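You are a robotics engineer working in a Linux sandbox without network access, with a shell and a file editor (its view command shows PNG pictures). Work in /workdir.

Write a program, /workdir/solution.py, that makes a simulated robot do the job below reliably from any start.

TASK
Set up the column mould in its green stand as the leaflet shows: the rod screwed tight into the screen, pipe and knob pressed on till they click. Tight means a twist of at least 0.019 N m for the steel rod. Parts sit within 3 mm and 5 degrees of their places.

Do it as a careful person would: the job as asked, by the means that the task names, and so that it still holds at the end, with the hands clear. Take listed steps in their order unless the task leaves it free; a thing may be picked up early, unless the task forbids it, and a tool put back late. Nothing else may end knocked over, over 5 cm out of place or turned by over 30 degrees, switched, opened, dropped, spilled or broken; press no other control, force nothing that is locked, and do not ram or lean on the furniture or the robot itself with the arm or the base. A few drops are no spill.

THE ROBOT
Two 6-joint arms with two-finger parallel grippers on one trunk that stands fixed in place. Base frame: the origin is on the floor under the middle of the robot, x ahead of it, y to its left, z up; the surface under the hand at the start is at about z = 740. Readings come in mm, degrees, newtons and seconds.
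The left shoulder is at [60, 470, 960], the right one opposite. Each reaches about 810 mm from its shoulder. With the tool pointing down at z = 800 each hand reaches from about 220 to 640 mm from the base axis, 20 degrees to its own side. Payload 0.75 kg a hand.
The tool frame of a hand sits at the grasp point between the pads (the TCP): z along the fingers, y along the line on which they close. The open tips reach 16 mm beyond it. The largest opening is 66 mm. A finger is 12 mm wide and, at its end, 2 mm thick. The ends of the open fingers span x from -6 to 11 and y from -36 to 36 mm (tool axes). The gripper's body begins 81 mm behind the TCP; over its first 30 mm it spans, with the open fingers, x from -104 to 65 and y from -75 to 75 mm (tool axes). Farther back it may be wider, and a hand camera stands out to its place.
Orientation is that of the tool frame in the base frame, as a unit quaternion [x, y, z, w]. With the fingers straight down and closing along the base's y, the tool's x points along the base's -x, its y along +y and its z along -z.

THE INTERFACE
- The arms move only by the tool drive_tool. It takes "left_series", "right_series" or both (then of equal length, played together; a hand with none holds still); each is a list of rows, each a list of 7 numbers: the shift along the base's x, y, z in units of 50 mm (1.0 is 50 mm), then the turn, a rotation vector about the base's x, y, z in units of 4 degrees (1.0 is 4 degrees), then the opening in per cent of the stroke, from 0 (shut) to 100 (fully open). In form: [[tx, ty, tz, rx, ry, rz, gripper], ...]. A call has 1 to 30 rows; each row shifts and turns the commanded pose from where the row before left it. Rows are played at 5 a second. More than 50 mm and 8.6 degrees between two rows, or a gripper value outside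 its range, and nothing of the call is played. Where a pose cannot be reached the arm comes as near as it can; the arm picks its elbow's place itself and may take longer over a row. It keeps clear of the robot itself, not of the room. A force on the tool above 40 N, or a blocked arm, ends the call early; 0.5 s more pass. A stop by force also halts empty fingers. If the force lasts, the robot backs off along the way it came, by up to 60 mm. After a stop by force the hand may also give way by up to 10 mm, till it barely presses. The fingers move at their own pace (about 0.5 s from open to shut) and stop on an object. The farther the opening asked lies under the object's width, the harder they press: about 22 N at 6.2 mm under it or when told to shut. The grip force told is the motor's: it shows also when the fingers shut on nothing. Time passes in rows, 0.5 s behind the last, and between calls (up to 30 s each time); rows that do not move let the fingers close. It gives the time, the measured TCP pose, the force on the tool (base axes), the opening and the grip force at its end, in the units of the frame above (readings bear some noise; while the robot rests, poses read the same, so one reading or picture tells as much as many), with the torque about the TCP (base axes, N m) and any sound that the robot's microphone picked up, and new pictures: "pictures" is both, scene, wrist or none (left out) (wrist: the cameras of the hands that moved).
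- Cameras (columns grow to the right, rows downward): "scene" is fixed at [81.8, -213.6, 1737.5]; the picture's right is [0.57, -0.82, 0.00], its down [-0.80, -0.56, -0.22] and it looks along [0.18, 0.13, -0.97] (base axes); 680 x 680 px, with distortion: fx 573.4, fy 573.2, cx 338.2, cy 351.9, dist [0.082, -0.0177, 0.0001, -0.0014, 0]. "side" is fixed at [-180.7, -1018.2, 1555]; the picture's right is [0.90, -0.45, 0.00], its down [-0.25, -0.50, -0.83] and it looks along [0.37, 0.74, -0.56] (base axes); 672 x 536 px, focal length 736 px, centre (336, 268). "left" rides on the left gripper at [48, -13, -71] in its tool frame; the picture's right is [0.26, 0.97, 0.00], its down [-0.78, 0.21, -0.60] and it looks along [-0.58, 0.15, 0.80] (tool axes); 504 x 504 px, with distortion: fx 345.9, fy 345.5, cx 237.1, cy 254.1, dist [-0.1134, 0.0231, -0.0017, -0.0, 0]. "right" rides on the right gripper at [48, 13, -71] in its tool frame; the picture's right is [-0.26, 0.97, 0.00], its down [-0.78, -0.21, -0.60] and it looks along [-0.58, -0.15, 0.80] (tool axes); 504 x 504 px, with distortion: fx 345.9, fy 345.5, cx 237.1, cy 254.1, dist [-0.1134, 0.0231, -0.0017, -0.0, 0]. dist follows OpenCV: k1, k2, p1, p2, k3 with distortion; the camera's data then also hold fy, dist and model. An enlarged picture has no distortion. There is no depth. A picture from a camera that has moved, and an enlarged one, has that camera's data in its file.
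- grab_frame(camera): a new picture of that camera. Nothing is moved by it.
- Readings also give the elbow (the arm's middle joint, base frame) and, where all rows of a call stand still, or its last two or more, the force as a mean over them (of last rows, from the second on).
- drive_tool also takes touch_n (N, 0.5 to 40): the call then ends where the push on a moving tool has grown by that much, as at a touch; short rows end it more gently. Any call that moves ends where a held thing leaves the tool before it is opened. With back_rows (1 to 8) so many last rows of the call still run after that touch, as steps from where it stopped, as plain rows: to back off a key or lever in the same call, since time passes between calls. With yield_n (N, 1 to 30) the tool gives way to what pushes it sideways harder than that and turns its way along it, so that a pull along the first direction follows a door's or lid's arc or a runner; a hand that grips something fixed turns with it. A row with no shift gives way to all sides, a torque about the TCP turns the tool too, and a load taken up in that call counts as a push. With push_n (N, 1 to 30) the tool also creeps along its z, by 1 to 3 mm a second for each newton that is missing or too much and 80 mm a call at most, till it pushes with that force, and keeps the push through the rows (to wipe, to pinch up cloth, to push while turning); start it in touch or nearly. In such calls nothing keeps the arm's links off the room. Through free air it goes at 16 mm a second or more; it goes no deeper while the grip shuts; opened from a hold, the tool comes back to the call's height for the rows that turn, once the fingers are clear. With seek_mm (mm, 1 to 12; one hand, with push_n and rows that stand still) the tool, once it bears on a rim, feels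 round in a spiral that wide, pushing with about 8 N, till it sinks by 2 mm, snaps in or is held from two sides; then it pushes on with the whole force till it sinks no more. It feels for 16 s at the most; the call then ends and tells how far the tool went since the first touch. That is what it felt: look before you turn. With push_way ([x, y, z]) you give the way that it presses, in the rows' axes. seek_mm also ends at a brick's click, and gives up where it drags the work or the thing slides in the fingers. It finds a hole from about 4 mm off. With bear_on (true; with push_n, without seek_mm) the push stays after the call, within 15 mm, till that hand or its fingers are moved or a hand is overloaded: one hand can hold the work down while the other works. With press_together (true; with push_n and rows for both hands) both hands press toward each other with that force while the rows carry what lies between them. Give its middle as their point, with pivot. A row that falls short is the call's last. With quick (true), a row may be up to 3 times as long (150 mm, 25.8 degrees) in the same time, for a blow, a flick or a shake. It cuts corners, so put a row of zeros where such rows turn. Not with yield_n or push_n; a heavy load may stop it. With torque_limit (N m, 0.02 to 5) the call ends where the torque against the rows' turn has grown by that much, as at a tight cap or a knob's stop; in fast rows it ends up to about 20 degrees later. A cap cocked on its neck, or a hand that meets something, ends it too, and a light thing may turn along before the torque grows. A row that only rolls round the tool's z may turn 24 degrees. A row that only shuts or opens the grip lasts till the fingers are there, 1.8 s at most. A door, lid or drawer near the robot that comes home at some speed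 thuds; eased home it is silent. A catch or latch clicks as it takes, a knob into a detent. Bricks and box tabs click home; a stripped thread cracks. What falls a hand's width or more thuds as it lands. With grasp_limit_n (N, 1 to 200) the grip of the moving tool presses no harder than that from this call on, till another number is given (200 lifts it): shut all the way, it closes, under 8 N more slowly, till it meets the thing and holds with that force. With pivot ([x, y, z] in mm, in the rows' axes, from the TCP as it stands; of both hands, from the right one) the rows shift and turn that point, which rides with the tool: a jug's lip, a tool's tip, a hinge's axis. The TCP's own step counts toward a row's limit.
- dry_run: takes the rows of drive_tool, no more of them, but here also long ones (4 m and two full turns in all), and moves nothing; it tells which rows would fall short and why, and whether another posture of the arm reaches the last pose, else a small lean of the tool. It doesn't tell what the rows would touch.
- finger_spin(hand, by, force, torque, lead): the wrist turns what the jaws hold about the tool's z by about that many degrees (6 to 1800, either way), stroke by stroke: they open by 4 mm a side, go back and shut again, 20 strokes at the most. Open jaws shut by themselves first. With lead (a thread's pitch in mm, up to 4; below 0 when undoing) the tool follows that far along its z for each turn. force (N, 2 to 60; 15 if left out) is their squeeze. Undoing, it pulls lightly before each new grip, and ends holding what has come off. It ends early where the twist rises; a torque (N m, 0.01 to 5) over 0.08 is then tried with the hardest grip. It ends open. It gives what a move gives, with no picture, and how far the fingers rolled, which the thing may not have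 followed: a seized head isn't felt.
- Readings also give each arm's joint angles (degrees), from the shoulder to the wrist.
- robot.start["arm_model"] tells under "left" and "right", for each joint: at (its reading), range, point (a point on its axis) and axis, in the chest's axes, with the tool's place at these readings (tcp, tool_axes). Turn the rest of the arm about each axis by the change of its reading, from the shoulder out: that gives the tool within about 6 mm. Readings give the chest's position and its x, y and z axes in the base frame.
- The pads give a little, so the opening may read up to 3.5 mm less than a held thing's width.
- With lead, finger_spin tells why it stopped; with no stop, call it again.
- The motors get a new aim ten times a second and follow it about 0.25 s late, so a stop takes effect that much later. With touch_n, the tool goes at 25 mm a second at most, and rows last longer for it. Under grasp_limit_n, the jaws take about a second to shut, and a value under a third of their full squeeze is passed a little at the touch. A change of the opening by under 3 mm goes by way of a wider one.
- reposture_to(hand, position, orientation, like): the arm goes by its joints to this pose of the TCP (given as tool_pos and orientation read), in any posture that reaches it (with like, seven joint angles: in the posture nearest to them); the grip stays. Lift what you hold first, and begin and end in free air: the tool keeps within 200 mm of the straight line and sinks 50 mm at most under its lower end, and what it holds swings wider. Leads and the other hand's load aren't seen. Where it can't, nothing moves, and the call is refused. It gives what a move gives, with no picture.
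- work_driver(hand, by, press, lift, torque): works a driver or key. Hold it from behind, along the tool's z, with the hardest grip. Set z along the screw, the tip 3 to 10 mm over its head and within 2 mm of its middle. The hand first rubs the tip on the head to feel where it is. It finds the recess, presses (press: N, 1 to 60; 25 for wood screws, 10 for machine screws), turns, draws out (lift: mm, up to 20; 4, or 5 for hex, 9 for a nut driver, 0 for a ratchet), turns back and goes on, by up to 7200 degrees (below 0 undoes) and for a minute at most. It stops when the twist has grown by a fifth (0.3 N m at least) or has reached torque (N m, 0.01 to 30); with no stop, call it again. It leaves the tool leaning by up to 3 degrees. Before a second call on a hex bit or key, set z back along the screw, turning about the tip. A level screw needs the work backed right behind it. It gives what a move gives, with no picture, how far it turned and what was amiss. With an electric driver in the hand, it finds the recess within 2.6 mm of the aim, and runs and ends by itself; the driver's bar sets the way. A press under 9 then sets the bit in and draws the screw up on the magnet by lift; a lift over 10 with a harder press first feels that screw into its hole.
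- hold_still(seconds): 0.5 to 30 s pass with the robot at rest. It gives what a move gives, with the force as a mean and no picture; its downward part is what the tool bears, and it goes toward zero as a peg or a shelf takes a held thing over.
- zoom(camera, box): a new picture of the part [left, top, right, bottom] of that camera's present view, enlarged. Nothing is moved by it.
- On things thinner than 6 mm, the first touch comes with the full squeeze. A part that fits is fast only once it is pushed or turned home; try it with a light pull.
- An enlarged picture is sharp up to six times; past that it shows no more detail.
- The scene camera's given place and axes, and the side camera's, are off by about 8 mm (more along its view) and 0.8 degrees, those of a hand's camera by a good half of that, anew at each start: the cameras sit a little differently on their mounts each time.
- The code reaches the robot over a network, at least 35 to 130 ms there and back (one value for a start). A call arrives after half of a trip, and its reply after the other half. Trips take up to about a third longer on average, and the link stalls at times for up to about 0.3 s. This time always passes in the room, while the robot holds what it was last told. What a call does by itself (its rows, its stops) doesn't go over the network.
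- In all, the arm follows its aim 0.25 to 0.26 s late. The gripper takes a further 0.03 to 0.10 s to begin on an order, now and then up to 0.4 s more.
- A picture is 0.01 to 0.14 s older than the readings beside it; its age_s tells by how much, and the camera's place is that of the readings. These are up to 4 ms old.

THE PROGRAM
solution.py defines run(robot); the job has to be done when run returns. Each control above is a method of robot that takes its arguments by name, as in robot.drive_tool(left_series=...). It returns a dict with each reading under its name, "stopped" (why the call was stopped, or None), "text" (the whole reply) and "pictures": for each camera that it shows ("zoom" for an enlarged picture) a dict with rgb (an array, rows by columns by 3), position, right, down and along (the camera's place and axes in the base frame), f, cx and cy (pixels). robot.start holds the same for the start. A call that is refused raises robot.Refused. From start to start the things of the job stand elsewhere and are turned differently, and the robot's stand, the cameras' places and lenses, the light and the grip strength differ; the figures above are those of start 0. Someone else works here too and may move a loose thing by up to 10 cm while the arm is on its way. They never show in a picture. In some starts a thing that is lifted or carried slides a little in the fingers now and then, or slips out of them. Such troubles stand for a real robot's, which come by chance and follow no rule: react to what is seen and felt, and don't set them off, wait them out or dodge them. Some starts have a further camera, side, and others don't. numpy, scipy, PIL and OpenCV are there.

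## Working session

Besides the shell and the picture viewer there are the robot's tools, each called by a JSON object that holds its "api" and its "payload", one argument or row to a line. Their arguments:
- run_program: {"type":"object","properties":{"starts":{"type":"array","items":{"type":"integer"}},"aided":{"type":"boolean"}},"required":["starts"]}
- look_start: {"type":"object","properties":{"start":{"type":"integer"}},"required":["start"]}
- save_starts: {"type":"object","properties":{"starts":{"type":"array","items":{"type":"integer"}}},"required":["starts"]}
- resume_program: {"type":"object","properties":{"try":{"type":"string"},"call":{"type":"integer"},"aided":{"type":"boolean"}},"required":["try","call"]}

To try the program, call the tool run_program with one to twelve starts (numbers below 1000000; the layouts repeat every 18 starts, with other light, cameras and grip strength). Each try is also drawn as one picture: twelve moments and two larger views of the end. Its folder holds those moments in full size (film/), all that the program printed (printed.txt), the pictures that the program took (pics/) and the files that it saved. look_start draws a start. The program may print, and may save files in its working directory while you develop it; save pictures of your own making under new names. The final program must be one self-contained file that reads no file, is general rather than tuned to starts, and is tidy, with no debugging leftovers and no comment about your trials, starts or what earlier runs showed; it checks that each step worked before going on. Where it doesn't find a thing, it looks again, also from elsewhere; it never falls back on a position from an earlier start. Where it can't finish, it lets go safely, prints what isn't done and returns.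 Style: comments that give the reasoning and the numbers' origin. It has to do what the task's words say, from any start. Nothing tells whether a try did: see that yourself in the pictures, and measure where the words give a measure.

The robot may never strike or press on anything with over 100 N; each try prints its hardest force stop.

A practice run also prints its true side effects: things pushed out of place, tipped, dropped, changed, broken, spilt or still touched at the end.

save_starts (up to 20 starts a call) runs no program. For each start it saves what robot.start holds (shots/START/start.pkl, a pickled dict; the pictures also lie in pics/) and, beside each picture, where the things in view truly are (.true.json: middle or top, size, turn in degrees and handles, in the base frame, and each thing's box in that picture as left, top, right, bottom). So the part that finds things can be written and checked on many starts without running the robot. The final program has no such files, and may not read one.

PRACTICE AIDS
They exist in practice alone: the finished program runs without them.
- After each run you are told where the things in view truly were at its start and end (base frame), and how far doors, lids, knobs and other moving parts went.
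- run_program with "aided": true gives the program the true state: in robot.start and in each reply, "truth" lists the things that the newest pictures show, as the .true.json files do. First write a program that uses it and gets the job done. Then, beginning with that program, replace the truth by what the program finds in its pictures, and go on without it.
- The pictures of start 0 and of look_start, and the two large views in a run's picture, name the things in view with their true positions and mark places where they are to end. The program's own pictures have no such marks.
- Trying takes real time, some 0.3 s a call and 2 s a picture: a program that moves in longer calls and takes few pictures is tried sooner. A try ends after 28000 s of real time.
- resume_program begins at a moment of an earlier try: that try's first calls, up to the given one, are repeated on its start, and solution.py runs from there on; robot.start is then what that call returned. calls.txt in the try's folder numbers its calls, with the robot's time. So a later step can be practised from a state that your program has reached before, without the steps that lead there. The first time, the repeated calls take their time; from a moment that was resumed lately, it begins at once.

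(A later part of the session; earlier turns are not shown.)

```bash
cd /workdir && cat src/e_work.py
```

```text
# ---------------------------------------------------------------- handling

PINCH = np.array([3.0, 0.0, 11.0])       # where the pads bear, in the tool frame
OVERVIEW = np.array([-22.0, 0.0, 90.0])  # likewise a point that the camera sees with room all round
# For each part: the height over its foot at which it is pinched, and its width there.
GRIPS = {"stand": (22.5, 8), "cup": (18, 58.6), "screen": (15, 14), "rod": (155, 8), "pipe": (97, 52),
         "guide": (11, 58.6), "collar": (32, 59), "knob": (14, 28)}
# How far the hand may lean: beyond 50 degrees its camera meets the table. With the screen the
# fingers must fit in the cup, and with the pipe the palm must pass by the rod.
LEANS = dict.fromkeys(GRIPS, range(0, 51, 5)) | {"screen": range(0, 31, 5), "rod": range(0, 21, 5),
                                                 "pipe": range(25, 51, 5)}
GOOD_MATCH = 0.62  # least share of a fitted outline that must lie on edges


def opening(name):
    return min(STROKE, GRIPS[name][1] + 16)


def measure(view, guess, others=(), **freedom):
    body, share = fit(view, guess, others, **freedom)
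    if share < GOOD_MATCH:
        raise Trouble(f"the {guess.name} is not seen where it should be")
    return body


def refine(view, guess, others=(), **freedom):
    """A part as a picture shows it, or as it was known if too little of it shows."""
    body, share = fit(view, guess, others, **freedom)
    return guess if share < GOOD_MATCH else body


class Bench:
    """Both arms, and a rough map of what stands on the table."""

    def __init__(self, robot):
        self.robot = robot
        self.arms = Arm(robot, "left"), Arm(robot, "right")
        self.things = {}
        self.built = ["stand"]
        self.bias = np.zeros(3)  # what the scene camera's places are off by
        self.room = None
        self.failures = 0        # of the present step

    # ---- the map

    def park(self, bearing=0):
        """Takes both hands to the sides, from where they hide nothing from the scene camera."""
        for arm in self.arms:
            pos = arm.shoulder + 260 * level(arm.sign * bearing) + 80 * UP
            if norm(arm.pos - pos) > 30:
                self.travel(arm, pos, downward(arm.sign * bearing))

    def survey(self, wanted):
        """Renews the map. If the wanted thing does not show, the hands move and look too."""
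        wanted = "holder" if wanted == "rod" else wanted
        taken = self.built[1:] + [arm.load.name for arm in self.arms if arm.load]
        names = [name for name in ["holder", *ORDER] if name not in ["rod", *taken]]
        for bearing in (0, 45, -30):
            self.park(bearing)
            scene = Colours(View(self.robot.grab_frame(camera="scene")["pictures"]["scene"]), MIDDLE)
            seen = {name: body for name in names if (body := scene.find(name, AREA))}
            self.things |= {name: body.moved(self.bias) for name, body in seen.items()}
            self.room = scene.room(seen.values())
            for arm in self.arms:
                vacant = AREA[self.gaps(AREA, but=wanted) > 0]
                if wanted not in seen and (body := Colours(arm.look(), MIDDLE).find(wanted, vacant)):
                    self.things[wanted] = seen[wanted] = body
            if "holder" in seen and "rod" not in taken:
                self.things["rod"] = Body("rod", self.things["holder"].at(16), UP)
            if wanted in seen:
                return
        raise Trouble(f"the {wanted} is not to be found")

    def gaps(self, places, but=None):
        """How far (mm) it is from places on the table to the nearest thing."""
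        return np.min([np.full(places.shape[:-1], np.inf),
                       *(norm(places - b.foot) - FOOTPRINT[b.name][1] for b in self.things.values() if b.name != but)], 0)

    def mould(self):
        return Body("mould to " + self.built[-1], self.things["stand"].foot, UP)

    def obstacles(self, but=None):
        """Upright cylinders (x, y, radius, top), without those on the axis of the body but."""
        bodies = [*self.things.values(), *(self.mould().seat(name) for name in self.built[1:])]
        steps = {"stand": [(70, 12), (40, 24)], "holder": [(64, 16), (18, 48)]}
        return np.array([(0, 0, 0, 0)] + [
            (*body.foot[:2], radius, body.foot[2] + height)
            for body in bodies if not but or norm((body.foot - but.foot)[:2]) > 25
            for radius, height in steps.get(body.name, [(RADIUS[body.name], HEIGHT[body.name])])])

    # ---- moving about

    def crowding(self, arm, pos, rot, width, obstacles):
        """0 where a pose leaves 35 mm of room, 1 at about 20 mm (the map's error), then soaring."""
        balls = arm.balls(pos, rot, width)[:, None]
        aside = norm(balls[..., :2] - obstacles[:, :2]) - obstacles[:, 2]
        gap = np.hypot(np.maximum(aside, 0), np.maximum(balls[..., 2] - obstacles[:, 3], 0)) - balls[..., 3]
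        return (max(35 - gap.min(), 0) / 15) ** 4

    def stance(self, arm, body, lean, rise):
        """The cost and tool axes of the best yaw for pinching a part and rising with it."""
        radial, obstacles, options = heading(body.foot - arm.shoulder), self.obstacles(body), []
        liked = (0, 30, -30)[self.failures % 3]  # after a failure the hand looks from another side
        for yaw in range(-105, 106, 15):
            rot = downward(radial + yaw, lean)
            pos = body.at(GRIPS[body.name][0]) - rot @ PINCH
            cost = arm.strain(pos, rot) + 0.5 * arm.strain(pos + UP * rise, rot)
            cost += ((yaw - liked) / (50 if liked else 120)) ** 2 + (lean / 40) ** 2
            cost += self.crowding(arm, pos, rot, opening(body.name), obstacles)
            cost += self.crowding(arm, body.at(HEIGHT[body.name]) - rot @ OVERVIEW, rot, STROKE, obstacles)
            options.append((cost, rot))
        return min(options, key=lambda option: option[0])

    def plan(self, start, goal=None, rise=0):
        """The cost, arm and first tool axes of the best way to carry a part."""
        options = []
        for arm in self.arms:
            for lean in LEANS[start.name]:
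                cost, rot = self.stance(arm, start, lean, 50)
                options.append((cost + (self.stance(arm, goal, lean, rise)[0] if goal else cost), arm, rot))
        return min(options, key=lambda option: option[0])

    def travel(self, arm, pos, rot):
        """Goes to a pose in free air by the lowest and shortest way that is clear."""
        def yaw(p, r):
            radial = heading(p - arm.shoulder)
            return radial + (heading(r[:, 1]) - 90 - radial + 180) % 360 - 180

        spin = UP * (yaw(pos, rot) - yaw(arm.pos, arm.rot))
        rest = turn_of(turn(-spin) @ rot @ arm.rot.T)
        shares = np.linspace(0, 1, 3 + int(max(norm(pos - arm.pos) / 30, norm(spin) / 20)))
        rots = [turn(s * spin) @ turn(s * rest) @ arm.rot for s in shares]
        side, obstacles, options = unit(np.cross(UP, pos - arm.pos)), self.obstacles(), []
        for top in min(pos[2], arm.pos[2]) + np.arange(0, 330, 40):
            for bulge in (0, 70, -70, 140, -140):
                path = []
                for s, r in zip(shares, rots):
                    p = arm.pos + s * (pos - arm.pos) + side * bulge * np.sin(np.pi * s)
                    p[2] = max(p[2], top)
                    wrist = p - HAND * r[:, 2] - arm.shoulder
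                    p[:2] -= unit(wrist[:2]) * max(norm(wrist[:2]) - np.sqrt(max(590 ** 2 - wrist[2] ** 2, 0)), 0)
                    path.append((p, r))
                points = np.array([arm.pos, *(p for p, _ in path), pos])
                cost = norm(np.diff(points, axis=0)).sum() / 300 + np.maximum(200 - points[:, 0], 0).max() / 10
                cost += sum(self.crowding(arm, p, r, arm.width, obstacles) + 0.1 * arm.strain(p, r) for p, r in path)
                options.append((cost, path))
        path = min(options, key=lambda option: option[0])[1]
        # The arm's sag changes with its reach, and is read anew after each leg.
        for end in range((len(path) - 1) % 6 + 1, len(path) + 1, 6):
            arm.follow(path[max(end - 6, 0):end], pace=32)
        arm.move(pos, rot)

    def viewpoint(self, arm, pos, rot, body):
        """The place near pos from which the camera best sees a body past fingers and load.

        The way back to pos adds an error of about 3 % of its length, as the tool's yaw is off too.
        """
        options, obstacles = [], self.obstacles(body)
        for back in (0, 25, -25, 50, -50, 80, 110):
            for aside in (0, 45, -45):
                p = pos + back * unit(np.cross(UP, rot[:, 1])) + aside * rot[:, 1]
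                cost = doubt(arm.view(arm.picture, (p, rot)), body, [arm.load.moved(p, rot)]) + (0.03 * norm(p - pos)) ** 2
                options.append((cost + self.crowding(arm, p, rot, arm.width, obstacles) + 0.3 * arm.strain(p, rot), p))
        return min(options, key=lambda option: option[0])[1]

    # ---- looking with a hand

    def sight(self, arm, view, name, others=()):
        """Finds a thing anew round its place on the map, as someone may have moved it by 10 cm."""
        place = self.things[name].foot
        near = grid(place - 130, place + 130, 4)
        guesses = [body for body, _ in Colours(view, near).spot(name, near)]
        if name == "stand":  # a load may hide its colour, but nothing else has its shape
            guesses = [self.mould().moved(body.foot - place) for body in [self.things[name], *guesses]]
        best, least = None, GOOD_MATCH
        for guess in guesses:
            body, share = fit(view, guess, others, slack=20, height=15)
            if share > least:
                best, least = body, share
            if share > 0.8:
                break
        if not best:
            raise Trouble(f"the {name} is not seen near its place")
        best = arm.level_by(refine(arm.look_closely(best), best, others, slack=3, tilt=2))
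        self.things[name] = Body(name, np.r_[best.foot[:2], TABLE], UP)
        return best

    def overlook(self, arm, body, rot):
        """Takes the open hand to where it has a part in full view."""
        arm.grip = STROKE
        self.travel(arm, body.at(HEIGHT[body.name]) - rot @ OVERVIEW, rot)

    def check_load(self, arm, view=None, others=()):
        """Measures how the load lies in the fingers: it may have slid, or swung about the pinch. Gives it."""
        held, best, least = arm.from_tool(arm.load), None, GOOD_MATCH
        if arm.width < GRIPS[held.name][1] - 6:
            raise Trouble(f"the {held.name} slipped out of the fingers")
        view = view or arm.look_closely(held)
        for degrees in (0, 12, -12):
            body, share = fit(view, held.turned(degrees * arm.rot[:, 1], arm.pos + arm.rot @ PINCH), others, slack=6)
            if share > least:
                best, least = body, share
            if share > 0.75:
                break
        if not best:
            raise Trouble(f"the {held.name} is not seen in the fingers")
        arm.load = arm.to_tool(best)
        return best

    # ---- taking and leaving

    def pinch(self, arm, body, jaws=PINCH):
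        """Feeds the open fingers down round a part, and shuts them."""
        height, width = GRIPS[body.name]
        if arm.feed(jaws, body, height, step=5) > height + 4:
            raise Trouble(f"the fingers met something above the {body.name}")
        for _ in range(3):
            miss = body.offset(arm.pos + arm.rot @ jaws)[0]
            if norm(miss) > 1.3:
                arm.nudge(jaws, -0.8 * miss)
        arm.set_grip(0)
        if abs(arm.width + 1.5 - width) > 4.5:  # the pads give by up to 3.5 mm
            raise Trouble(f"the fingers missed the {body.name}")

    def grasp(self, arm, body, rot, others=(), jaws=PINCH):
        """Comes down on a part that has been sighted, looks again and pinches it. Gives it as last seen."""
        arm.grip = opening(body.name)
        arm.move(body.at(HEIGHT[body.name] + 30) - rot @ jaws, rot, pace=15)
        body = measure(arm.look_closely(body), body, others, slack=8)
        rot = swing(UP, body.axis) @ rot
        arm.move(body.at(HEIGHT[body.name] + 15) - rot @ jaws, rot, pace=8)
        self.pinch(arm, body, jaws)
        return body

    def pick(self, arm, name, rot):
        self.overlook(arm, self.things[name], rot)
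        if name == "rod":
            others = [self.sight(arm, arm.look(), "holder")]
            body = measure(arm.view(arm.picture), Body(name, others[0].at(16), UP), others, slack=8, height=5)
        else:
            others, body = [], self.sight(arm, arm.look(), name)
        arm.load = arm.to_tool(self.grasp(arm, body, rot, others))
        del self.things[name]
        arm.move(arm.pos + UP * (50 if name == "rod" else 25), pace=8)
        self.check_load(arm)

    def release(self, arm, gap=18):
        arm.load = None
        arm.set_grip(min(STROKE, arm.width + gap))

    def carry_over(self, arm, name):
        """Brings the load over the stand or the holder, and gives that as the hand sees it."""
        base = self.mould() if name == "stand" else self.things[name]
        top = HEIGHT[base.name] + 28
        _, rot = self.stance(arm, base.seat(arm.load.name), arm.lean(), top - SEATS[arm.load.name])
        pos, rot = arm.holding(base, top, rot)
        self.travel(arm, self.viewpoint(arm, pos, rot, base), rot)
        view = arm.look()
        return self.sight(arm, view, name, [self.check_load(arm, view)])

    def put_down(self, arm, dislike=lambda places: 0):
        """Stands the load on a free place nearby, or the rod in its holder."""
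        name = arm.load.name
        if name == "rod":
            spot = Body(name, self.carry_over(arm, "holder").at(16), UP)
            arm.poise(spot, 45)
            arm.feed(arm.load.foot, spot, 20)
            arm.stir(UP * -10, 2.5)  # the shoulder above the thread catches on the hole's edge
        else:
            places = (AREA + self.bias).reshape(-1, 3)
            cost = (np.maximum(RADIUS[name] + 50 - self.room.ravel(), 0) / 12) ** 2 + dislike(places)
            cost += (np.maximum(RADIUS[name] + 130 - self.gaps(places), 0) / 60) ** 4
            cost += (np.maximum(np.abs(norm((places - arm.shoulder)[:, :2]) - 400) - 100, 0) / 60) ** 2
            spot = Body(name, places[np.argmin(cost + norm(places - arm.pos) / 200)], UP)
            self.travel(arm, *arm.holding(spot, 30, self.stance(arm, spot, arm.lean(), 50)[1]))
            self.check_load(arm)
            arm.poise(spot, 18)
        if arm.feed(arm.load.foot, spot, -30, force=1, step=6) > 20:
            raise Trouble(f"the {name} could not be put down")
        self.release(arm)
        self.things[name] = spot
        arm.move(arm.pos + UP * 50, pace=10)
```

```bash
cd /workdir && cat src/f_job.py
```

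```text
# ---------------------------------------------------------------- the job

# For each part: the rims that it must get past, as the part that takes it and the height of its
# foot in the mould when the two meet.
ENTRIES = {"cup": [("stand", 24)], "screen": [("cup", 40)], "rod": [("screen", 40)], "pipe": [("cup", 40)],
           "guide": [("rod", 200), ("pipe", 128)], "collar": [("guide", 139)], "knob": [("rod", 210)]}
# Where a part is tried in turn, from the axis as measured; the chamfers catch about 1.5 mm.
SEARCH = [np.zeros(3)] * 3 + [1.7 * level(a) for a in (0, 180, 90, 270)]
SNAP_FORCES = {"pipe": 12, "knob": 25}  # the most (N) that they are pressed with


class Job(Bench):

    def __init__(self, robot):
        super().__init__(robot)
        self.twists = []  # of each stroke on the rod

    def driver(self):
        """The arm that fetches and turns the rod."""
        return min(self.arms, key=lambda arm: norm(arm.shoulder - self.things["holder"].foot))

    def prepare(self):
        """Calibrates the hand cameras on the fingers, and the scene camera on a hand's view of the stand."""
        self.survey("holder")
        for arm in self.arms:
            for bearing in (0, 45, -30):
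                self.park(bearing)
                if arm.calibrate():
                    break
            else:
                raise Trouble(f"the {arm.side} camera does not make out the fingers")
        if "stand" not in self.things:
            self.survey("stand")
        _, arm, rot = self.plan(self.things["stand"])
        self.overlook(arm, self.things["stand"], rot)
        sighted = self.sight(arm, arm.look(), "stand")
        self.survey("stand")
        self.bias = self.bias + (sighted.foot - self.things["stand"].foot) * [1, 1, 0]

    def draw_stand(self):
        """Slides the stand, too heavy to lift, to where a hand can turn the rod from straight above."""
        self.empty_hands()
        self.survey("stand")
        start, places = self.things["stand"].foot, (AREA + self.bias).reshape(-1, 3)

        def off_track(points, ends):
            way = ends - start
            share = np.clip(((points - start) * way).sum(-1) / np.maximum(norm(way) ** 2, 1), 0, 1)
            return norm(points - start - share[..., None] * way) - RADIUS["stand"]

        cost = norm(places - start) / 200 + (np.maximum(95 - self.room.ravel(), 0) / 10) ** 2
        for arm in self.arms:  # pointing down a hand is at ease up to 460 mm, leaning up to 560 mm
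            easy = 460 if arm is self.driver() else 560
            cost += (np.maximum(norm((places - arm.shoulder)[:, :2]) - easy, 0) / 60) ** 2
        in_way = {name: off_track(body.foot, places) - FOOTPRINT[name][1] < min(20, norm(body.foot - start) - 135)
                  if name == "holder" else off_track(body.foot, places) - RADIUS[name] < 20
                  for name, body in self.things.items() if name not in ("stand", "rod")}
        best = np.argmin(cost + sum(blocks * (100 if name == "holder" else 0.7) for name, blocks in in_way.items()))
        goal = Body("stand", places[best], UP)
        if norm(goal.foot - start) < 20:
            return
        for name in [name for name, blocks in in_way.items() if blocks[best]]:
            _, arm, rot = self.plan(self.things[name])
            self.pick(arm, name, rot)
            self.put_down(arm, lambda spots: (np.maximum(160 - off_track(spots, goal.foot), 0) / 50) ** 4)
            self.park()
        _, arm, rot = self.plan(self.things["stand"], goal)
        self.overlook(arm, self.things["stand"], rot)
        stand = self.sight(arm, arm.look(), "stand").seat("stand")
        if norm((stand.foot - start)[:2]) > 30:
            raise Trouble("the stand has been moved")
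        # Pinching the socket's wall on the leading side lets the stand trail instead of swinging round.
        stand = self.grasp(arm, stand, rot, jaws=PINCH + [0, np.copysign(33.5, (start - goal.foot) @ rot[:, 1]), 0])
        arm.move(arm.pos + (goal.foot - stand.foot) * [1, 1, 0], pace=5)
        self.things["stand"] = goal
        arm.relax()
        self.release(arm)
        arm.move(arm.pos + UP * 35, pace=10)
        self.overlook(arm, goal, rot)
        if norm((self.sight(arm, arm.look(), "stand").foot - goal.foot)[:2]) > 30:
            raise Trouble("the stand did not come all the way")

    # ---- putting a part in

    def fetch(self, name):
        """Picks a part up, unless it is in a hand already. Gives that arm."""
        for arm in self.arms:
            if arm.load:
                if self.failures > 1:
                    self.survey("stand")
                return arm
        for last in (False, True):
            self.survey(name)
            mould = self.mould()
            cost, arm, rot = self.plan(self.things[name], mould.seat(name), HEIGHT[mould.name] + 28 - SEATS[name])
            cost_alone, other, other_rot = self.plan(self.things[name])
            if last or cost < cost_alone + 12:
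                break
            # No one grip suits both ends, so the part is first stood nearer to the stand.
            self.pick(other, name, other_rot)
            self.put_down(other, lambda spots: norm(spots - mould.foot) / 80)
        self.pick(arm, name, rot)
        return arm

    def parts(self, mould, but=None):
        return [mould.seat(name) for name in self.built if name != but]

    def aim(self, arm, mould, taker):
        """Measures load and mould closely. Gives the mould, and the axis of the part that takes the load."""
        view = arm.look_closely(mould, arm.from_tool(arm.load))
        held = self.check_load(arm, view, [mould])
        mould = refine(view, mould, [held], slack=7, tilt=1)
        part = mould.seat(taker)
        part = refine(arm.look_closely(part), part, [held, *self.parts(mould, but=taker)],
                      slack=5 if taker == "screen" else 1.5, height=0.5, tilt=0.2)
        return mould, mould.moved(mould.offset(part.at(HEIGHT[taker]))[0])

    def tries(self, arm, mould, taker, entry):
        """Feeds the load on to a rim, anew each time. Yields the axis, and the load where it got to."""
        line = mould
        for aside in SEARCH:
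            arm.feed(arm.load.foot, line, entry + 20, step=9 if arm.load.name == "guide" else 18)
            arm.feed(arm.load.foot, line.moved(aside), entry + 8, step=5)
            mould, line = self.aim(arm, mould, taker)
            if line.moved(aside).takes(arm.from_tool(arm.load), np.inf, aside=4, tilt=2.5):
                arm.feed(arm.load.foot, line.moved(aside), entry - 6)
                yield line, self.check_load(arm, others=[mould])
            arm.poise(line, entry + 15)
        raise Trouble(f"the {arm.load.name} does not go in")

    def bring(self, name):
        """Brings a part just over the mould. Gives the arm, and the mould as it sees it."""
        arm = self.fetch(name)
        mould = self.carry_over(arm, "stand")
        arm.poise(mould, HEIGHT[mould.name] + 16)
        return arm, mould

    def lay_in(self, name):
        """Feeds a part in till it is past the rims that it could catch on. Gives the arm and the axis."""
        arm, line = self.bring(name)
        for taker, entry in ENTRIES[name]:
            for line, held in self.tries(arm, line, taker, entry):
                if line.takes(held, entry - 3.5, aside=6, tilt=5):
                    break
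        return arm, line

    def let_down(self, arm, force=2.0):
        """Feeds the load straight on till it bears with that force (N) or clicks, and lets go."""
        held = arm.from_tool(arm.load)
        arm.feed(arm.load.foot, held, -35, force, step=5)
        if arm.push() > 5:
            arm.relax()
        self.release(arm, gap=9 if held.name == "screen" else 18)  # the cup leaves the fingers little room

    def sits(self, part, line):
        """Whether a part is in its place; the screen has 4 mm of play till the pipe is in."""
        return line.takes(part, SEATS[part.name] + 3, aside=6 if part.name == "screen" else 4, tilt=5)

    def retake(self, name):
        """Looks in the mould for a part that is missing. True if it sits; else it is taken out."""
        if name in self.things or not self.failures or any(arm.load for arm in self.arms):
            return False
        self.survey("stand")
        if name != "rod" and name in self.things and norm(self.things[name].foot - self.mould().foot) > 100:
            return False
        self.things.pop(name, None)
        part = self.mould().seat(name)
        _, arm, rot = self.plan(part)
        self.overlook(arm, part, rot)
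        mould = self.sight(arm, arm.look(), "stand", [part])
        part = mould.seat(name)
        part, share = fit(arm.look_closely(part), part, self.parts(mould), slack=10, tilt=5)
        if share < 0.72:  # more than usual is asked, as the mould has rims of the same size
            return False
        if name not in ("rod", *SNAP_FORCES) and self.sits(part, mould):
            return True
        arm.load = arm.to_tool(self.grasp(arm, part, rot, self.parts(mould)))
        self.get_clear(arm)
        return False

    def put_in(self, name):
        if not self.retake(name):
            arm, line = self.lay_in(name)
            self.let_down(arm)
            arm.move(arm.pos + UP * 40, pace=8)
            part = line.seat(name)
            if not self.sits(measure(arm.look_closely(part), part, self.parts(line), slack=6), line):
                raise Trouble(f"the {name} does not sit in its place")
        self.built.append(name)

    # ---- the rod

    def start_rod(self):
        """Starts the rod's thread. It is not let go till the screen hangs on it, or it might topple."""
        self.retake("rod")
        arm, mould = self.bring("rod")
        for line, _ in self.tries(arm, mould, *ENTRIES["rod"][0]):
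            rot = arm.rot
            arm.screw(arm.load, line, 120, force=4)
            arm.move(arm.pos + UP * 16, pace=3)
            rod = self.check_load(arm)
            view = arm.look_closely(line.seat("cup"))
            cup = measure(view, line.seat("cup"), [rod, *self.parts(line, but="cup")], slack=6)
            hanging = Body("screen", rod.at(-21), rod.axis)
            screen = measure(view, hanging.moved(UP * -5), [cup, rod], slack=6, height=10)
            if norm(screen.foot - hanging.foot) < cup.offset(screen.foot)[1] - 4:
                break
            arm.move(*arm.holding(rod, 0, rot), pace=5)
        arm.move(*arm.holding(cup, 29, arm.rot), pace=3)
        self.let_down(arm)
        self.built.append("rod")
        arm.move(arm.pos + UP * 50, pace=8)

    def tighten_rod(self):
        """Turns the rod, stroke by stroke, till the screen turns along against the cup's friction."""
        self.survey("stand")
        arm = self.driver()
        rot = downward(heading(self.things["stand"].foot - arm.shoulder))
        arm.grip = STROKE
        self.travel(arm, self.mould().at(HEIGHT["mould to rod"] + 45) - rot @ PINCH, rot)
        mould = self.sight(arm, arm.look(), "stand")
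        arm.true_roll()
        arm.roll_to(-155)
        others, jaws = self.parts(mould, but="rod"), Body("rod", PINCH, -UP)
        rod = self.grasp(arm, mould.seat("rod"), arm.rot, others)
        for _ in range(10):
            force = 4 if len(self.twists) < 7 else 7
            line = Body("rod", arm.from_tool(jaws).foot, UP)
            arm.bear(PINCH, force - arm.push())
            self.twists.append(arm.screw(jaws, line, 160 - arm.q[5], force))
            arm.relax()
            self.release(arm, gap=20)
            if len(self.twists) >= 7 and self.twists[-1] > min(self.twists) + 0.03:
                arm.move(arm.pos + UP * 50, pace=8)
                arm.roll_to(0)
                return
            arm.roll_to(-155)
            rod = measure(arm.look_closely(rod), rod, others, slack=5, height=2, tilt=1.5)
            arm.move(rod.at(GRIPS["rod"][0]) - arm.rot @ PINCH)
            self.pinch(arm, rod)
        raise Trouble("the rod's twist does not rise")

    # ---- the parts that click

    def clicked(self):
        return any(arm.clicks for arm in self.arms)

    def ease_screen(self, arm, line):
        """Lifts the screen by its rod and stirs it, till the pipe drops off its rim; then holds the pipe again."""
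        pipe, rod, rot = line.seat("pipe"), line.seat("rod"), arm.rot
        arm.move(rod.at(HEIGHT["rod"] + 40) - rot @ PINCH, pace=12)
        rod = self.grasp(arm, rod, rot, [pipe])
        foot = arm.to_tool(rod).foot
        arm.stir(UP * 9 - line.offset(rod.foot)[0], 4)
        arm.feed(foot, line, SEATS["rod"] - 8, force=1, step=5)
        self.release(arm, gap=STROKE)
        arm.load = arm.to_tool(self.grasp(arm, pipe, rot, self.parts(line)))

    def press_on(self, name):
        if not self.failures:
            for arm in self.arms:
                arm.clicks = 0
        if not self.clicked():
            self.retake(name)
            arm, line = self.lay_in(name)
            for tries_left in (3, 2, 1, 0):
                self.let_down(arm, 0 if self.clicked() else SNAP_FORCES[name])
                if self.clicked():
                    break
                if name != "pipe" or not tries_left:
                    raise Trouble(f"the {name} did not click")
                self.ease_screen(arm, line)
            self.get_clear(arm)
        self.built.append(name)

    # ---- getting clear

    def get_clear(self, arm):
        """Lifts a hand out of whatever it was working on. It keeps a load that is not yet fast."""
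        if not arm.load or arm.width < GRIPS[arm.load.name][1] - 6 or (arm.load.name in SNAP_FORCES and arm.clicks):
            arm.relax()
            self.release(arm, gap=9)
        rise = min(45, 900 - arm.pos[2])
        if "stand" in self.things and norm(self.mould().offset(arm.pos)[0]) < 50:
            lowest = min(arm.pos[2] - 17, arm.from_tool(arm.load).foot[2] if arm.load else np.inf)
            rise = TABLE + HEIGHT[self.mould().name] + 40 - lowest
        if rise > 0:
            arm.move(arm.pos + UP * rise, pace=10)

    def empty_hands(self):
        for arm in self.arms:
            if arm.load:
                self.put_down(arm)

    def recover(self):
        """Makes ready for another try. After three that failed, a part is gripped afresh."""
        for arm in self.arms:
            self.get_clear(arm)
        if self.failures % 3 == 0:
            self.empty_hands()


def run(robot):
    job = Job(robot)
    steps = [("finding the stand", job.prepare),
             ("bringing the stand within reach", job.draw_stand),
             ("the cup in the stand", lambda: job.put_in("cup")),
             ("the screen in the cup", lambda: job.put_in("screen")),
             ("the rod in the screen", job.start_rod),
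             ("the rod screwed tight", job.tighten_rod),
             ("the pipe pressed home", lambda: job.press_on("pipe")),
             ("the guide on the pipe", lambda: job.put_in("guide")),
             ("the collar in the guide", lambda: job.put_in("collar")),
             ("the knob pressed on", lambda: job.press_on("knob"))]
    while steps and job.failures < 6:
        try:
            if job.failures:
                job.recover()
            steps[0][1]()
            job.failures = 0
            print("Done:", steps.pop(0)[0])
        except (Trouble, robot.Refused) as trouble:
            job.failures += 1
            print(f"Trouble with {steps[0][0]}: {trouble}")
    try:
        if steps:
            job.recover()
        job.park()
    except (Trouble, robot.Refused) as trouble:
        print("Trouble getting clear:", trouble)
    if steps:
        print("Not done:", "; ".join(name for name, _ in steps))
```

```bash
cd /workdir && cat src/b_vision.py src/d_find.py
```

```text
# ---------------------------------------------------------------- pictures

class View:
    """A picture with its camera's model."""

    def __init__(self, picture):
        self.rgb = np.ascontiguousarray(picture["rgb"], np.uint8)
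        self.pos = np.array(picture["position"], float)
        self.axes = Rotation.from_matrix([picture[k] for k in ("right", "down", "along")]).as_matrix()
        self.f = np.array([picture["f"], picture.get("fy", picture["f"])], float)
        self.centre = np.array([picture["cx"], picture["cy"]]) - 0.5
        self.dist = np.array(picture.get("dist", np.zeros(5)), float)
        self.size = np.array(self.rgb.shape[1::-1])
        self.smooth = cv2.GaussianBlur(self.rgb.astype(np.float32), (0, 0), 0.7)
        self.blind = np.zeros(self.rgb.shape[:2], np.uint8)

    def project(self, points):
        local = (np.asarray(points, float) - self.pos) @ self.axes.T
        depth = np.maximum(local[..., 2], 1.0)
        x, y = local[..., 0] / depth, local[..., 1] / depth
        k1, k2, p1, p2, k3 = self.dist
        r2 = np.minimum(x * x + y * y, 2.0)  # the lens model only holds within the picture
        k = 1 + r2 * (k1 + r2 * (k2 + r2 * k3))
        bent = [x * k + 2 * p1 * x * y + p2 * (r2 + 2 * x * x), y * k + p1 * (r2 + 2 * y * y) + 2 * p2 * x * y]
        return np.stack(bent, -1) * self.f + self.centre

    def ray(self, pixels):
        flat = (np.asarray(pixels, float) - self.centre) / self.f
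        straight = cv2.undistortPoints(flat.reshape(-1, 1, 2), np.eye(3), self.dist).reshape(flat.shape)
        return unit(np.concatenate([straight, np.ones(flat.shape[:-1] + (1,))], -1) @ self.axes)

    def on_level(self, pixels, z):
        ray = self.ray(pixels)
        return self.pos + ray * (z - self.pos[2]) / np.minimum(ray[..., 2:], -0.01)

    def scale(self, point):
        """Pixels to the millimetre at a point."""
        return self.f[0] / max((point - self.pos) @ self.axes[2], 20.0)

    def sample(self, image, pixels):
        at = np.rint(np.clip(pixels, 0, self.size - 1)).astype(int)
        return image[at[..., 1], at[..., 0]]

    def shows(self, pixels):
        inside = ((pixels > 3) & (pixels < self.size - 4)).all(-1)
        return inside & (self.sample(self.blind, pixels) == 0)

    def normals(self, points, tangents):
        """Where edge points lie in the picture, and the edges' normals there."""
        pixels = self.project(points)
        return pixels, unit(self.project(points + 0.1 * tangents) - pixels)[:, ::-1] * [1, -1]

    def effects(self, points, tangents, motions):
        """How far (px) each motion takes each edge point across its edge."""
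        pixels, normals = self.normals(points, tangents)
        return np.stack([((self.project(points + 1e-3 * m) - pixels) * normals).sum(1) * 1e3 for m in motions], 1)

    def edges_along(self, pixels, normals, reach):
        """Along each normal: how far off (px) the clearest colour steps lie, and how clear (0 to 1)."""
        steps = np.arange(-reach - 3.5, reach + 3.51, 0.5)
        line = 0
        for aside in (-2, 0, 2):
            start = pixels + aside * normals[:, ::-1] * [1, -1]
            at = (start[:, None] + steps[:, None] * normals[:, None]).astype(np.float32)
            line = line + cv2.remap(self.smooth, at[..., 0], at[..., 1], cv2.INTER_CUBIC,
                                    borderMode=cv2.BORDER_REPLICATE) / 3
        slope = norm(line[:, 2:] - line[:, :-2])
        before, here, after = slope[:, 5:-7], slope[:, 6:-6], slope[:, 7:-5]
        # An edge stands out from the slope 3 px away, a shadow does not; grain reaches 2 grey levels.
        rise = np.maximum(here - np.minimum(slope[:, :-12], slope[:, 12:]) - 2, 0) * (here >= after) * (here > before)
        vertex = np.clip(0.25 * (before - after) / np.minimum(before - 2 * here + after, -1e-6), -0.25, 0.25)
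        best = np.argsort(-rise, 1)[:, :2 + reach // 4]
        return np.take_along_axis(steps[7:-7] + vertex, best, 1), np.take_along_axis(rise / (rise + 4), best, 1)

    def likely_shifts(self, points, tangents, slack, depth_slack, count=3):
        """The shifts, within the slack (mm), that best lay a set of edge points on edges."""
        middle = points.mean(0)
        scale, sight = self.scale(middle), unit(middle - self.pos)
        pixels, normals = self.normals(points, tangents)
        step = max(1.5, slack * scale / 16)
        soft = cv2.GaussianBlur(np.sqrt(self.smooth), (0, 0), 0.8 * step)  # the root lifts dark edges
        du, dv = (cv2.Sobel(soft, -1, *order) * step for order in ((1, 0), (0, 1)))
        side = np.arange(-np.ceil(slack * scale / step), slack * scale / step + 1) * step / scale
        across = np.stack(np.meshgrid(side, side), -1).reshape(-1, 2) @ self.axes[:2]
        growth = norm(self.project(points + sight) - pixels).mean()
        layers = int(min(6, np.ceil(depth_slack * growth / step)))
        shifts = np.vstack([across + d * sight for d in np.linspace(-depth_slack, depth_slack, 2 * layers + 1)])
        at = self.project(points + shifts[:, None])
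        du, dv = self.sample(du, at), self.sample(dv, at)
        normals = normals.astype(np.float32)
        over = norm(du * normals[:, :1] + dv * normals[:, 1:])
        along = norm(du * normals[:, 1:] - dv * normals[:, :1])
        score = ((over - along) / (over + along + 4) * self.shows(at)).sum(1)
        found = []
        for _ in range(count):
            best = score.argmax()
            found.append(shifts[best])
            score[norm(at[:, ::8] - at[best, ::8]).mean(1) < 2.5 * step] = -np.inf
        return found


def section_edges(section, eye):
    """Edge points of a solid of revolution seen from eye, in its own axes.

    Gives points, tangents and whether each is an outline (one face turned to the eye and one away)
    rather than a crease, which only shows by its shading.
    """
    along = np.roll(section, -1, 0) - section
    way = unit(along)
    around = (np.arange(96) + 0.5) * 2 * np.pi / 96
    far, bearing = np.hypot(*eye[:2]), np.arctan2(eye[1], eye[0])
    facing = (way[:, 1:] * (far * np.cos(around - bearing) - section[:, :1])
              - way[:, :1] * (eye[2] - section[:, 1:])) > 0
    rows = []
    for i, (r, h) in enumerate(section):
        bend = np.degrees(np.arctan2(way[i - 1, 0] * way[i, 1] - way[i - 1, 1] * way[i, 0], way[i - 1] @ way[i]))
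        outline = (facing[i] != facing[i - 1]) & (bend > 0)
        keep = (outline | (facing[i] & facing[i - 1] & (abs(bend) > 35))) & (r > 0)
        c, s = np.cos(around[keep]), np.sin(around[keep])
        rows.append(np.c_[r * c, r * s, h + 0 * c, -s, c, 0 * c, outline[keep]])
        if way[i, 1] > 0.1 and norm(along[i]) > 3:
            graze = (r + way[i, 0] / way[i, 1] * (eye[2] - h)) / max(far, 1e-6)
            count = int(norm(along[i]))
            rs, hs = (section[i] + (np.arange(count)[:, None] + 0.5) / count * along[i]).T
            for sign in (1, -1) if abs(graze) < 1 else ():
                c, s = np.cos(bearing + sign * np.arccos(graze)), np.sin(bearing + sign * np.arccos(graze))
                rest = np.tile([way[i, 0] * c, way[i, 0] * s, way[i, 1], 1], (count, 1))
                rows.append(np.c_[rs * c, rs * s, hs, rest])
    rows = np.vstack(rows)
    return rows[:, :3], rows[:, 3:6], rows[:, 6] > 0


def hides(body, eye, points):
    """Which of the points the body hides from the eye."""
    axes = basis(body.axis)
    p = (points - body.foot) @ axes.T
    length, d = norm(eye - points), unit(eye - points) @ axes.T
    hit = np.zeros(len(p), bool)
    for section in SECTIONS[body.name]:
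        for (r0, h0), (r1, h1) in zip(section, np.roll(section, -1, 0)):
            if h0 == h1:
                t = (h0 - p[:, 2]) / (d[:, 2] + 1e-12)
                r = norm(p[:, :2] + t[:, None] * d[:, :2])
                hit |= (t > 0.6) & (t < length) & ((r - r0) * (r - r1) < 0)
            elif max(r0, r1) > 0:
                k = (r1 - r0) / (h1 - h0)
                r = r0 + k * (p[:, 2] - h0)
                a = (d[:, :2] ** 2).sum(1) - (k * d[:, 2]) ** 2 + 1e-12
                b = (p[:, :2] * d[:, :2]).sum(1) - k * d[:, 2] * r
                square = b * b - a * ((p[:, :2] ** 2).sum(1) - r * r)
                for sign in (1, -1):
                    t = (sign * np.sqrt(np.maximum(square, 0)) - b) / a
                    h = p[:, 2] + t * d[:, 2]
                    hit |= (square > 1e-3) & (t > 0.6) & (t < length) & ((h - h0) * (h - h1) < 0)
    return hit


def visible_edges(view, body, others):
    axes = basis(body.axis)
    eye = axes @ (view.pos - body.foot)
    points, tangents, outline = map(np.concatenate, zip(*(section_edges(s, eye) for s in EDGED[body.name])))
    # The screen's boss is a hexagon: good for hiding things, but not round.
    keep = (body.name != "screen") | (np.abs(norm(points[:, :2]) - 7.9) > 0.1)
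    points, tangents = points @ axes + body.foot, tangents @ axes
    pixels = view.project(points)
    keep &= view.shows(pixels)
    # One point for each 4 px of edge, so that near and far count by their size in the picture.
    keep[1:] &= np.diff(np.cumsum(norm(np.diff(pixels, axis=0))) // 4, prepend=-1) > 0
    for solid in (body, *others):
        keep[keep] = ~hides(solid, view.pos, points[keep])
    return points[keep], tangents[keep], outline[keep]


def edge_step(view, points, tangents, weights, motions, reach, trust, expected):
    """The amounts of some motions that best lay edge points on the picture's edges within reach (px).

    trust (1 / spread) and expected tell what is known of the amounts beforehand. Rims have several
    edges side by side, so robust least squares start from many guesses. Also gives each point's match.
    """
    offsets, clear = view.edges_along(*view.normals(points, tangents), reach)
    effect, prior = view.effects(points, tangents, motions), np.diag(trust ** 2)
    weights = weights * min(1, 50 / weights.sum())  # neighbouring points err together
    scatter = np.linalg.cholesky(np.linalg.inv(effect.T @ effect / len(points) / (reach / 4) ** 2 + prior))
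    steps = np.random.default_rng(0).normal(size=(1 + 5 * (reach - 2), len(trust))) @ scatter.T
    steps[0] = 0
    for spread in np.geomspace(max(reach / 3, 1), 0.8, 7):
        miss = offsets - (steps @ effect.T)[..., None]
        match = clear / (1 + (miss / spread) ** 2)
        aims, match = offsets[np.arange(len(points)), match.argmax(2)], match.max(2)
        weighted = effect.T * (weights * match ** 2)[:, None]
        steps = np.linalg.solve(weighted @ effect + prior, weighted @ aims[..., None] + (prior @ expected)[:, None])[..., 0]
    best = np.argmax(match @ weights - norm((steps - expected) * trust) ** 2)
    return steps[best], match[best]


def first_guesses(view, guess, others, pivot, slack, height, tilt):
    """Yields the guess, upright and then tilted each way, shifted to where it meets most edges."""
    u, v, _ = basis(guess.axis)
    for way in (0 * u, u, -u, v, -v) if tilt > 1 else (0 * u,):
        body = guess.turned(tilt * way, guess.at(pivot))
        points, tangents, outline = visible_edges(view, body, others)
        some = np.flatnonzero(outline)[::max(1, outline.sum() // 70)]
        if len(some):
            yield from map(body.moved, view.likely_shifts(points[some], tangents[some], slack, height))


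def fit(view, guess, others=(), slack=4.0, height=None, tilt=3.0):
    """Fits a part's edges to a picture. Gives the body and the share of its outline that matched.

    slack and height (mm) and tilt (degrees) say how far off the guess may be; others may hide it.
    """
    height = slack if height is None else height
    trust = 1 / np.array([slack, slack, height, tilt, tilt])
    points, _, outline = visible_edges(view, guess, others)
    least = max(12, outline.sum() / 2)  # a pose that hides most of the outline would match too easily
    if outline.sum() < least:
        return guess, 0.0
    pivot = guess.offset(points[outline].mean(0))[1]
    best, best_score, best_share = guess, 0, 0.0
    for count, body in enumerate(first_guesses(view, guess, others, pivot, slack, height, tilt), 1):
        for reach in (14, 8, 4, 2):
            points, tangents, outline = visible_edges(view, body, others)
            if outline.sum() < least:
                break
            axes, middle, weights = basis(body.axis), body.at(pivot), np.where(outline, 1.0, 0.2)
            back = np.r_[axes @ (guess.at(pivot) - middle), axes[:2] @ np.degrees(np.cross(body.axis, guess.axis))]
            step, match = edge_step(view, points, tangents, weights, body.motions(points, pivot), reach, trust, back)
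            body = body.turned(step[3:] @ axes[:2], middle).moved(step[:3] @ axes)
        else:
            score = np.average(match, weights=weights) - 0.01 * norm(back * trust) ** 2
            if score > best_score:
                best, best_score, best_share = body, score, np.mean(match[outline] > 0.15)
        if count % 3 == 0 and best_share > 0.95 - 0.015 * count:
            break
    return best, best_share


def doubt(view, body, others):
    """The variance (square mm) that a fit would leave in the place of the body's top.

    Errors of neighbouring edge points go together, so each is taken to be as bad as 2 px.
    """
    points, tangents, outline = visible_edges(view, body, others)
    effect = view.effects(points, tangents, body.motions(points, HEIGHT[body.name]))[outline] / 2
    return np.trace(np.linalg.inv(effect.T @ effect + np.diag([0.02, 0.02, 0.02, 0.3, 0.3]))[:3, :3])


# ---------------------------------------------------------------- finding things by colour

# Hue (degrees), how far it may stray, and least saturation, all relative to the grey of the table.
PAINTS = {"stand": (151, 25, 0.15), "screen": (32, 13, 0.55), "guide": (207, 20, 0.3),
          "collar": (53, 9, 0.6), "knob": (3, 14, 0.4), "holder": (39, 9, 0.28)}
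# Half the width of what is sure to have that colour, and of all of it: the holder's foot is square.
FOOTPRINT = {name: (0.9 * r, r) for name, r in RADIUS.items()} | {"holder": (40, 64)}


def grid(low, high, step):
    """Points on the table."""
    x, y = np.meshgrid(*(np.arange(a, b, step) for a, b in zip(low[:2], high[:2])), indexing="ij")
    return np.stack([x, y, np.full(x.shape, TABLE)], -1)


AREA_STEP = 5
AREA = grid((170, -600), (800, 600), AREA_STEP)  # all that the hands can reach in front of the robot
MIDDLE = grid((330, -300), (520, 300), 10)       # where most of what shows is sure to be table


class Colours:
    """A picture's colours relative to the table's, which takes out exposure and colour cast."""

    def __init__(self, view, table):
        self.view = view
        logs, pixels = np.log(view.smooth + 8), view.project(table.reshape(-1, 3))
        seen = view.shows(pixels)
        logs -= np.median(view.sample(logs, pixels[seen] if seen.any() else pixels), 0)
        red, yellow = logs @ [1, -0.5, -0.5], logs @ [0, 0.866, -0.866]
        self.light, self.saturation = logs.mean(-1), np.hypot(red, yellow)
        self.hue = np.degrees(np.arctan2(yellow, red))

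    def spot(self, name, places):
        """Of these places, the one where the part's colour is best ringed by bare table, and how well."""
        view, places = self.view, places.reshape(-1, 1, 3)
        ring = np.array([level(a) for a in range(0, 360, 15)])
        # The outline runs round the foot on the near side and round the top on the far side.
        rise = np.clip(0.5 + 2 * unit((places - view.pos) * [1, 1, 0])[:, 0] @ ring.T, 0, 1)[..., None]
        top = UP * (10 if name in ("stand", "holder", "screen") else HEIGHT[name])
        inner, outer = FOOTPRINT[name]
        on = view.project(places + inner * ring + top)
        off = view.project(np.hstack([places + (outer + gap) * ring + rise * top for gap in (10, 18)]))

        light = view.sample(self.light, off)
        ground = np.clip(np.median(light, 1, keepdims=True), -0.5, 0.3)
        bare = (np.abs(light - ground + 0.07) < 0.27) & (view.sample(self.saturation, off) < 0.15)
        spread = np.ones((2 * int(2.5 * view.scale(places.mean((0, 1))) + 0.8) + 1,) * 2, np.uint8)
        if name in PAINTS:
            hue, stray, saturation = PAINTS[name]
            mask = (np.abs((self.hue - hue + 180) % 360 - 180) < stray) & (self.saturation > saturation)
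            painted = view.sample(cv2.dilate(mask.astype(np.uint8), spread), on)
        else:
            contrast = {"cup": -0.6, "pipe": 0.4}[name]
            extreme = view.sample(cv2.dilate(np.where(self.saturation < 0.2, self.light / contrast, -9), spread), on)
            painted = extreme - ground / contrast > 1

        def share(good, pixels):
            seen = view.shows(pixels)
            return (good * seen).sum(1) / np.maximum(seen.sum(1), 0.6 * seen.shape[1])

        score = share(painted, on) ** 3 * share(bare, off) ** 1.5
        found = []
        while len(found) < 4 and score.max() > 0.2:
            away = norm(places[:, 0] - places[score.argmax(), 0])
            plateau = (score >= 0.9 * score.max()) & (away < 25)
            found.append((Body(name, places[plateau, 0].mean(0), UP), score.max()))
            score[away < outer + 20] = 0
        return found

    def find(self, name, places):
        """The part, roughly, if it stands at one of these places."""
        found, least = None, 0.4
        for body, score in self.spot(name, places):
            if name not in PAINTS:  # there is much else that is black or white, so the shape must match too
                body, share = fit(self.view, body, slack=8, height=3, tilt=0.5)
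                score *= 1.8 * share ** 2
            if score > least:
                found, least = body, score
        return found

    def room(self, things):
        """For each point of the area: how far (mm) it is to what is neither table nor one of the things."""
        view = self.view
        free = ((np.abs(self.light + 0.05) < 0.4) & (self.saturation < 0.15)).astype(np.uint8)
        for body in things:
            outline = body.surface(margin=FOOTPRINT[body.name][1] - RADIUS[body.name] + 15)
            cv2.fillConvexPoly(free, cv2.convexHull(view.project(outline).astype(np.int32)), 1)
        pixels = view.project(AREA)
        free = cv2.medianBlur(view.sample(free, pixels) * view.shows(pixels), 3)
        return cv2.distanceTransform(np.pad(free, 1), cv2.DIST_L2, 5)[1:-1, 1:-1] * AREA_STEP
```

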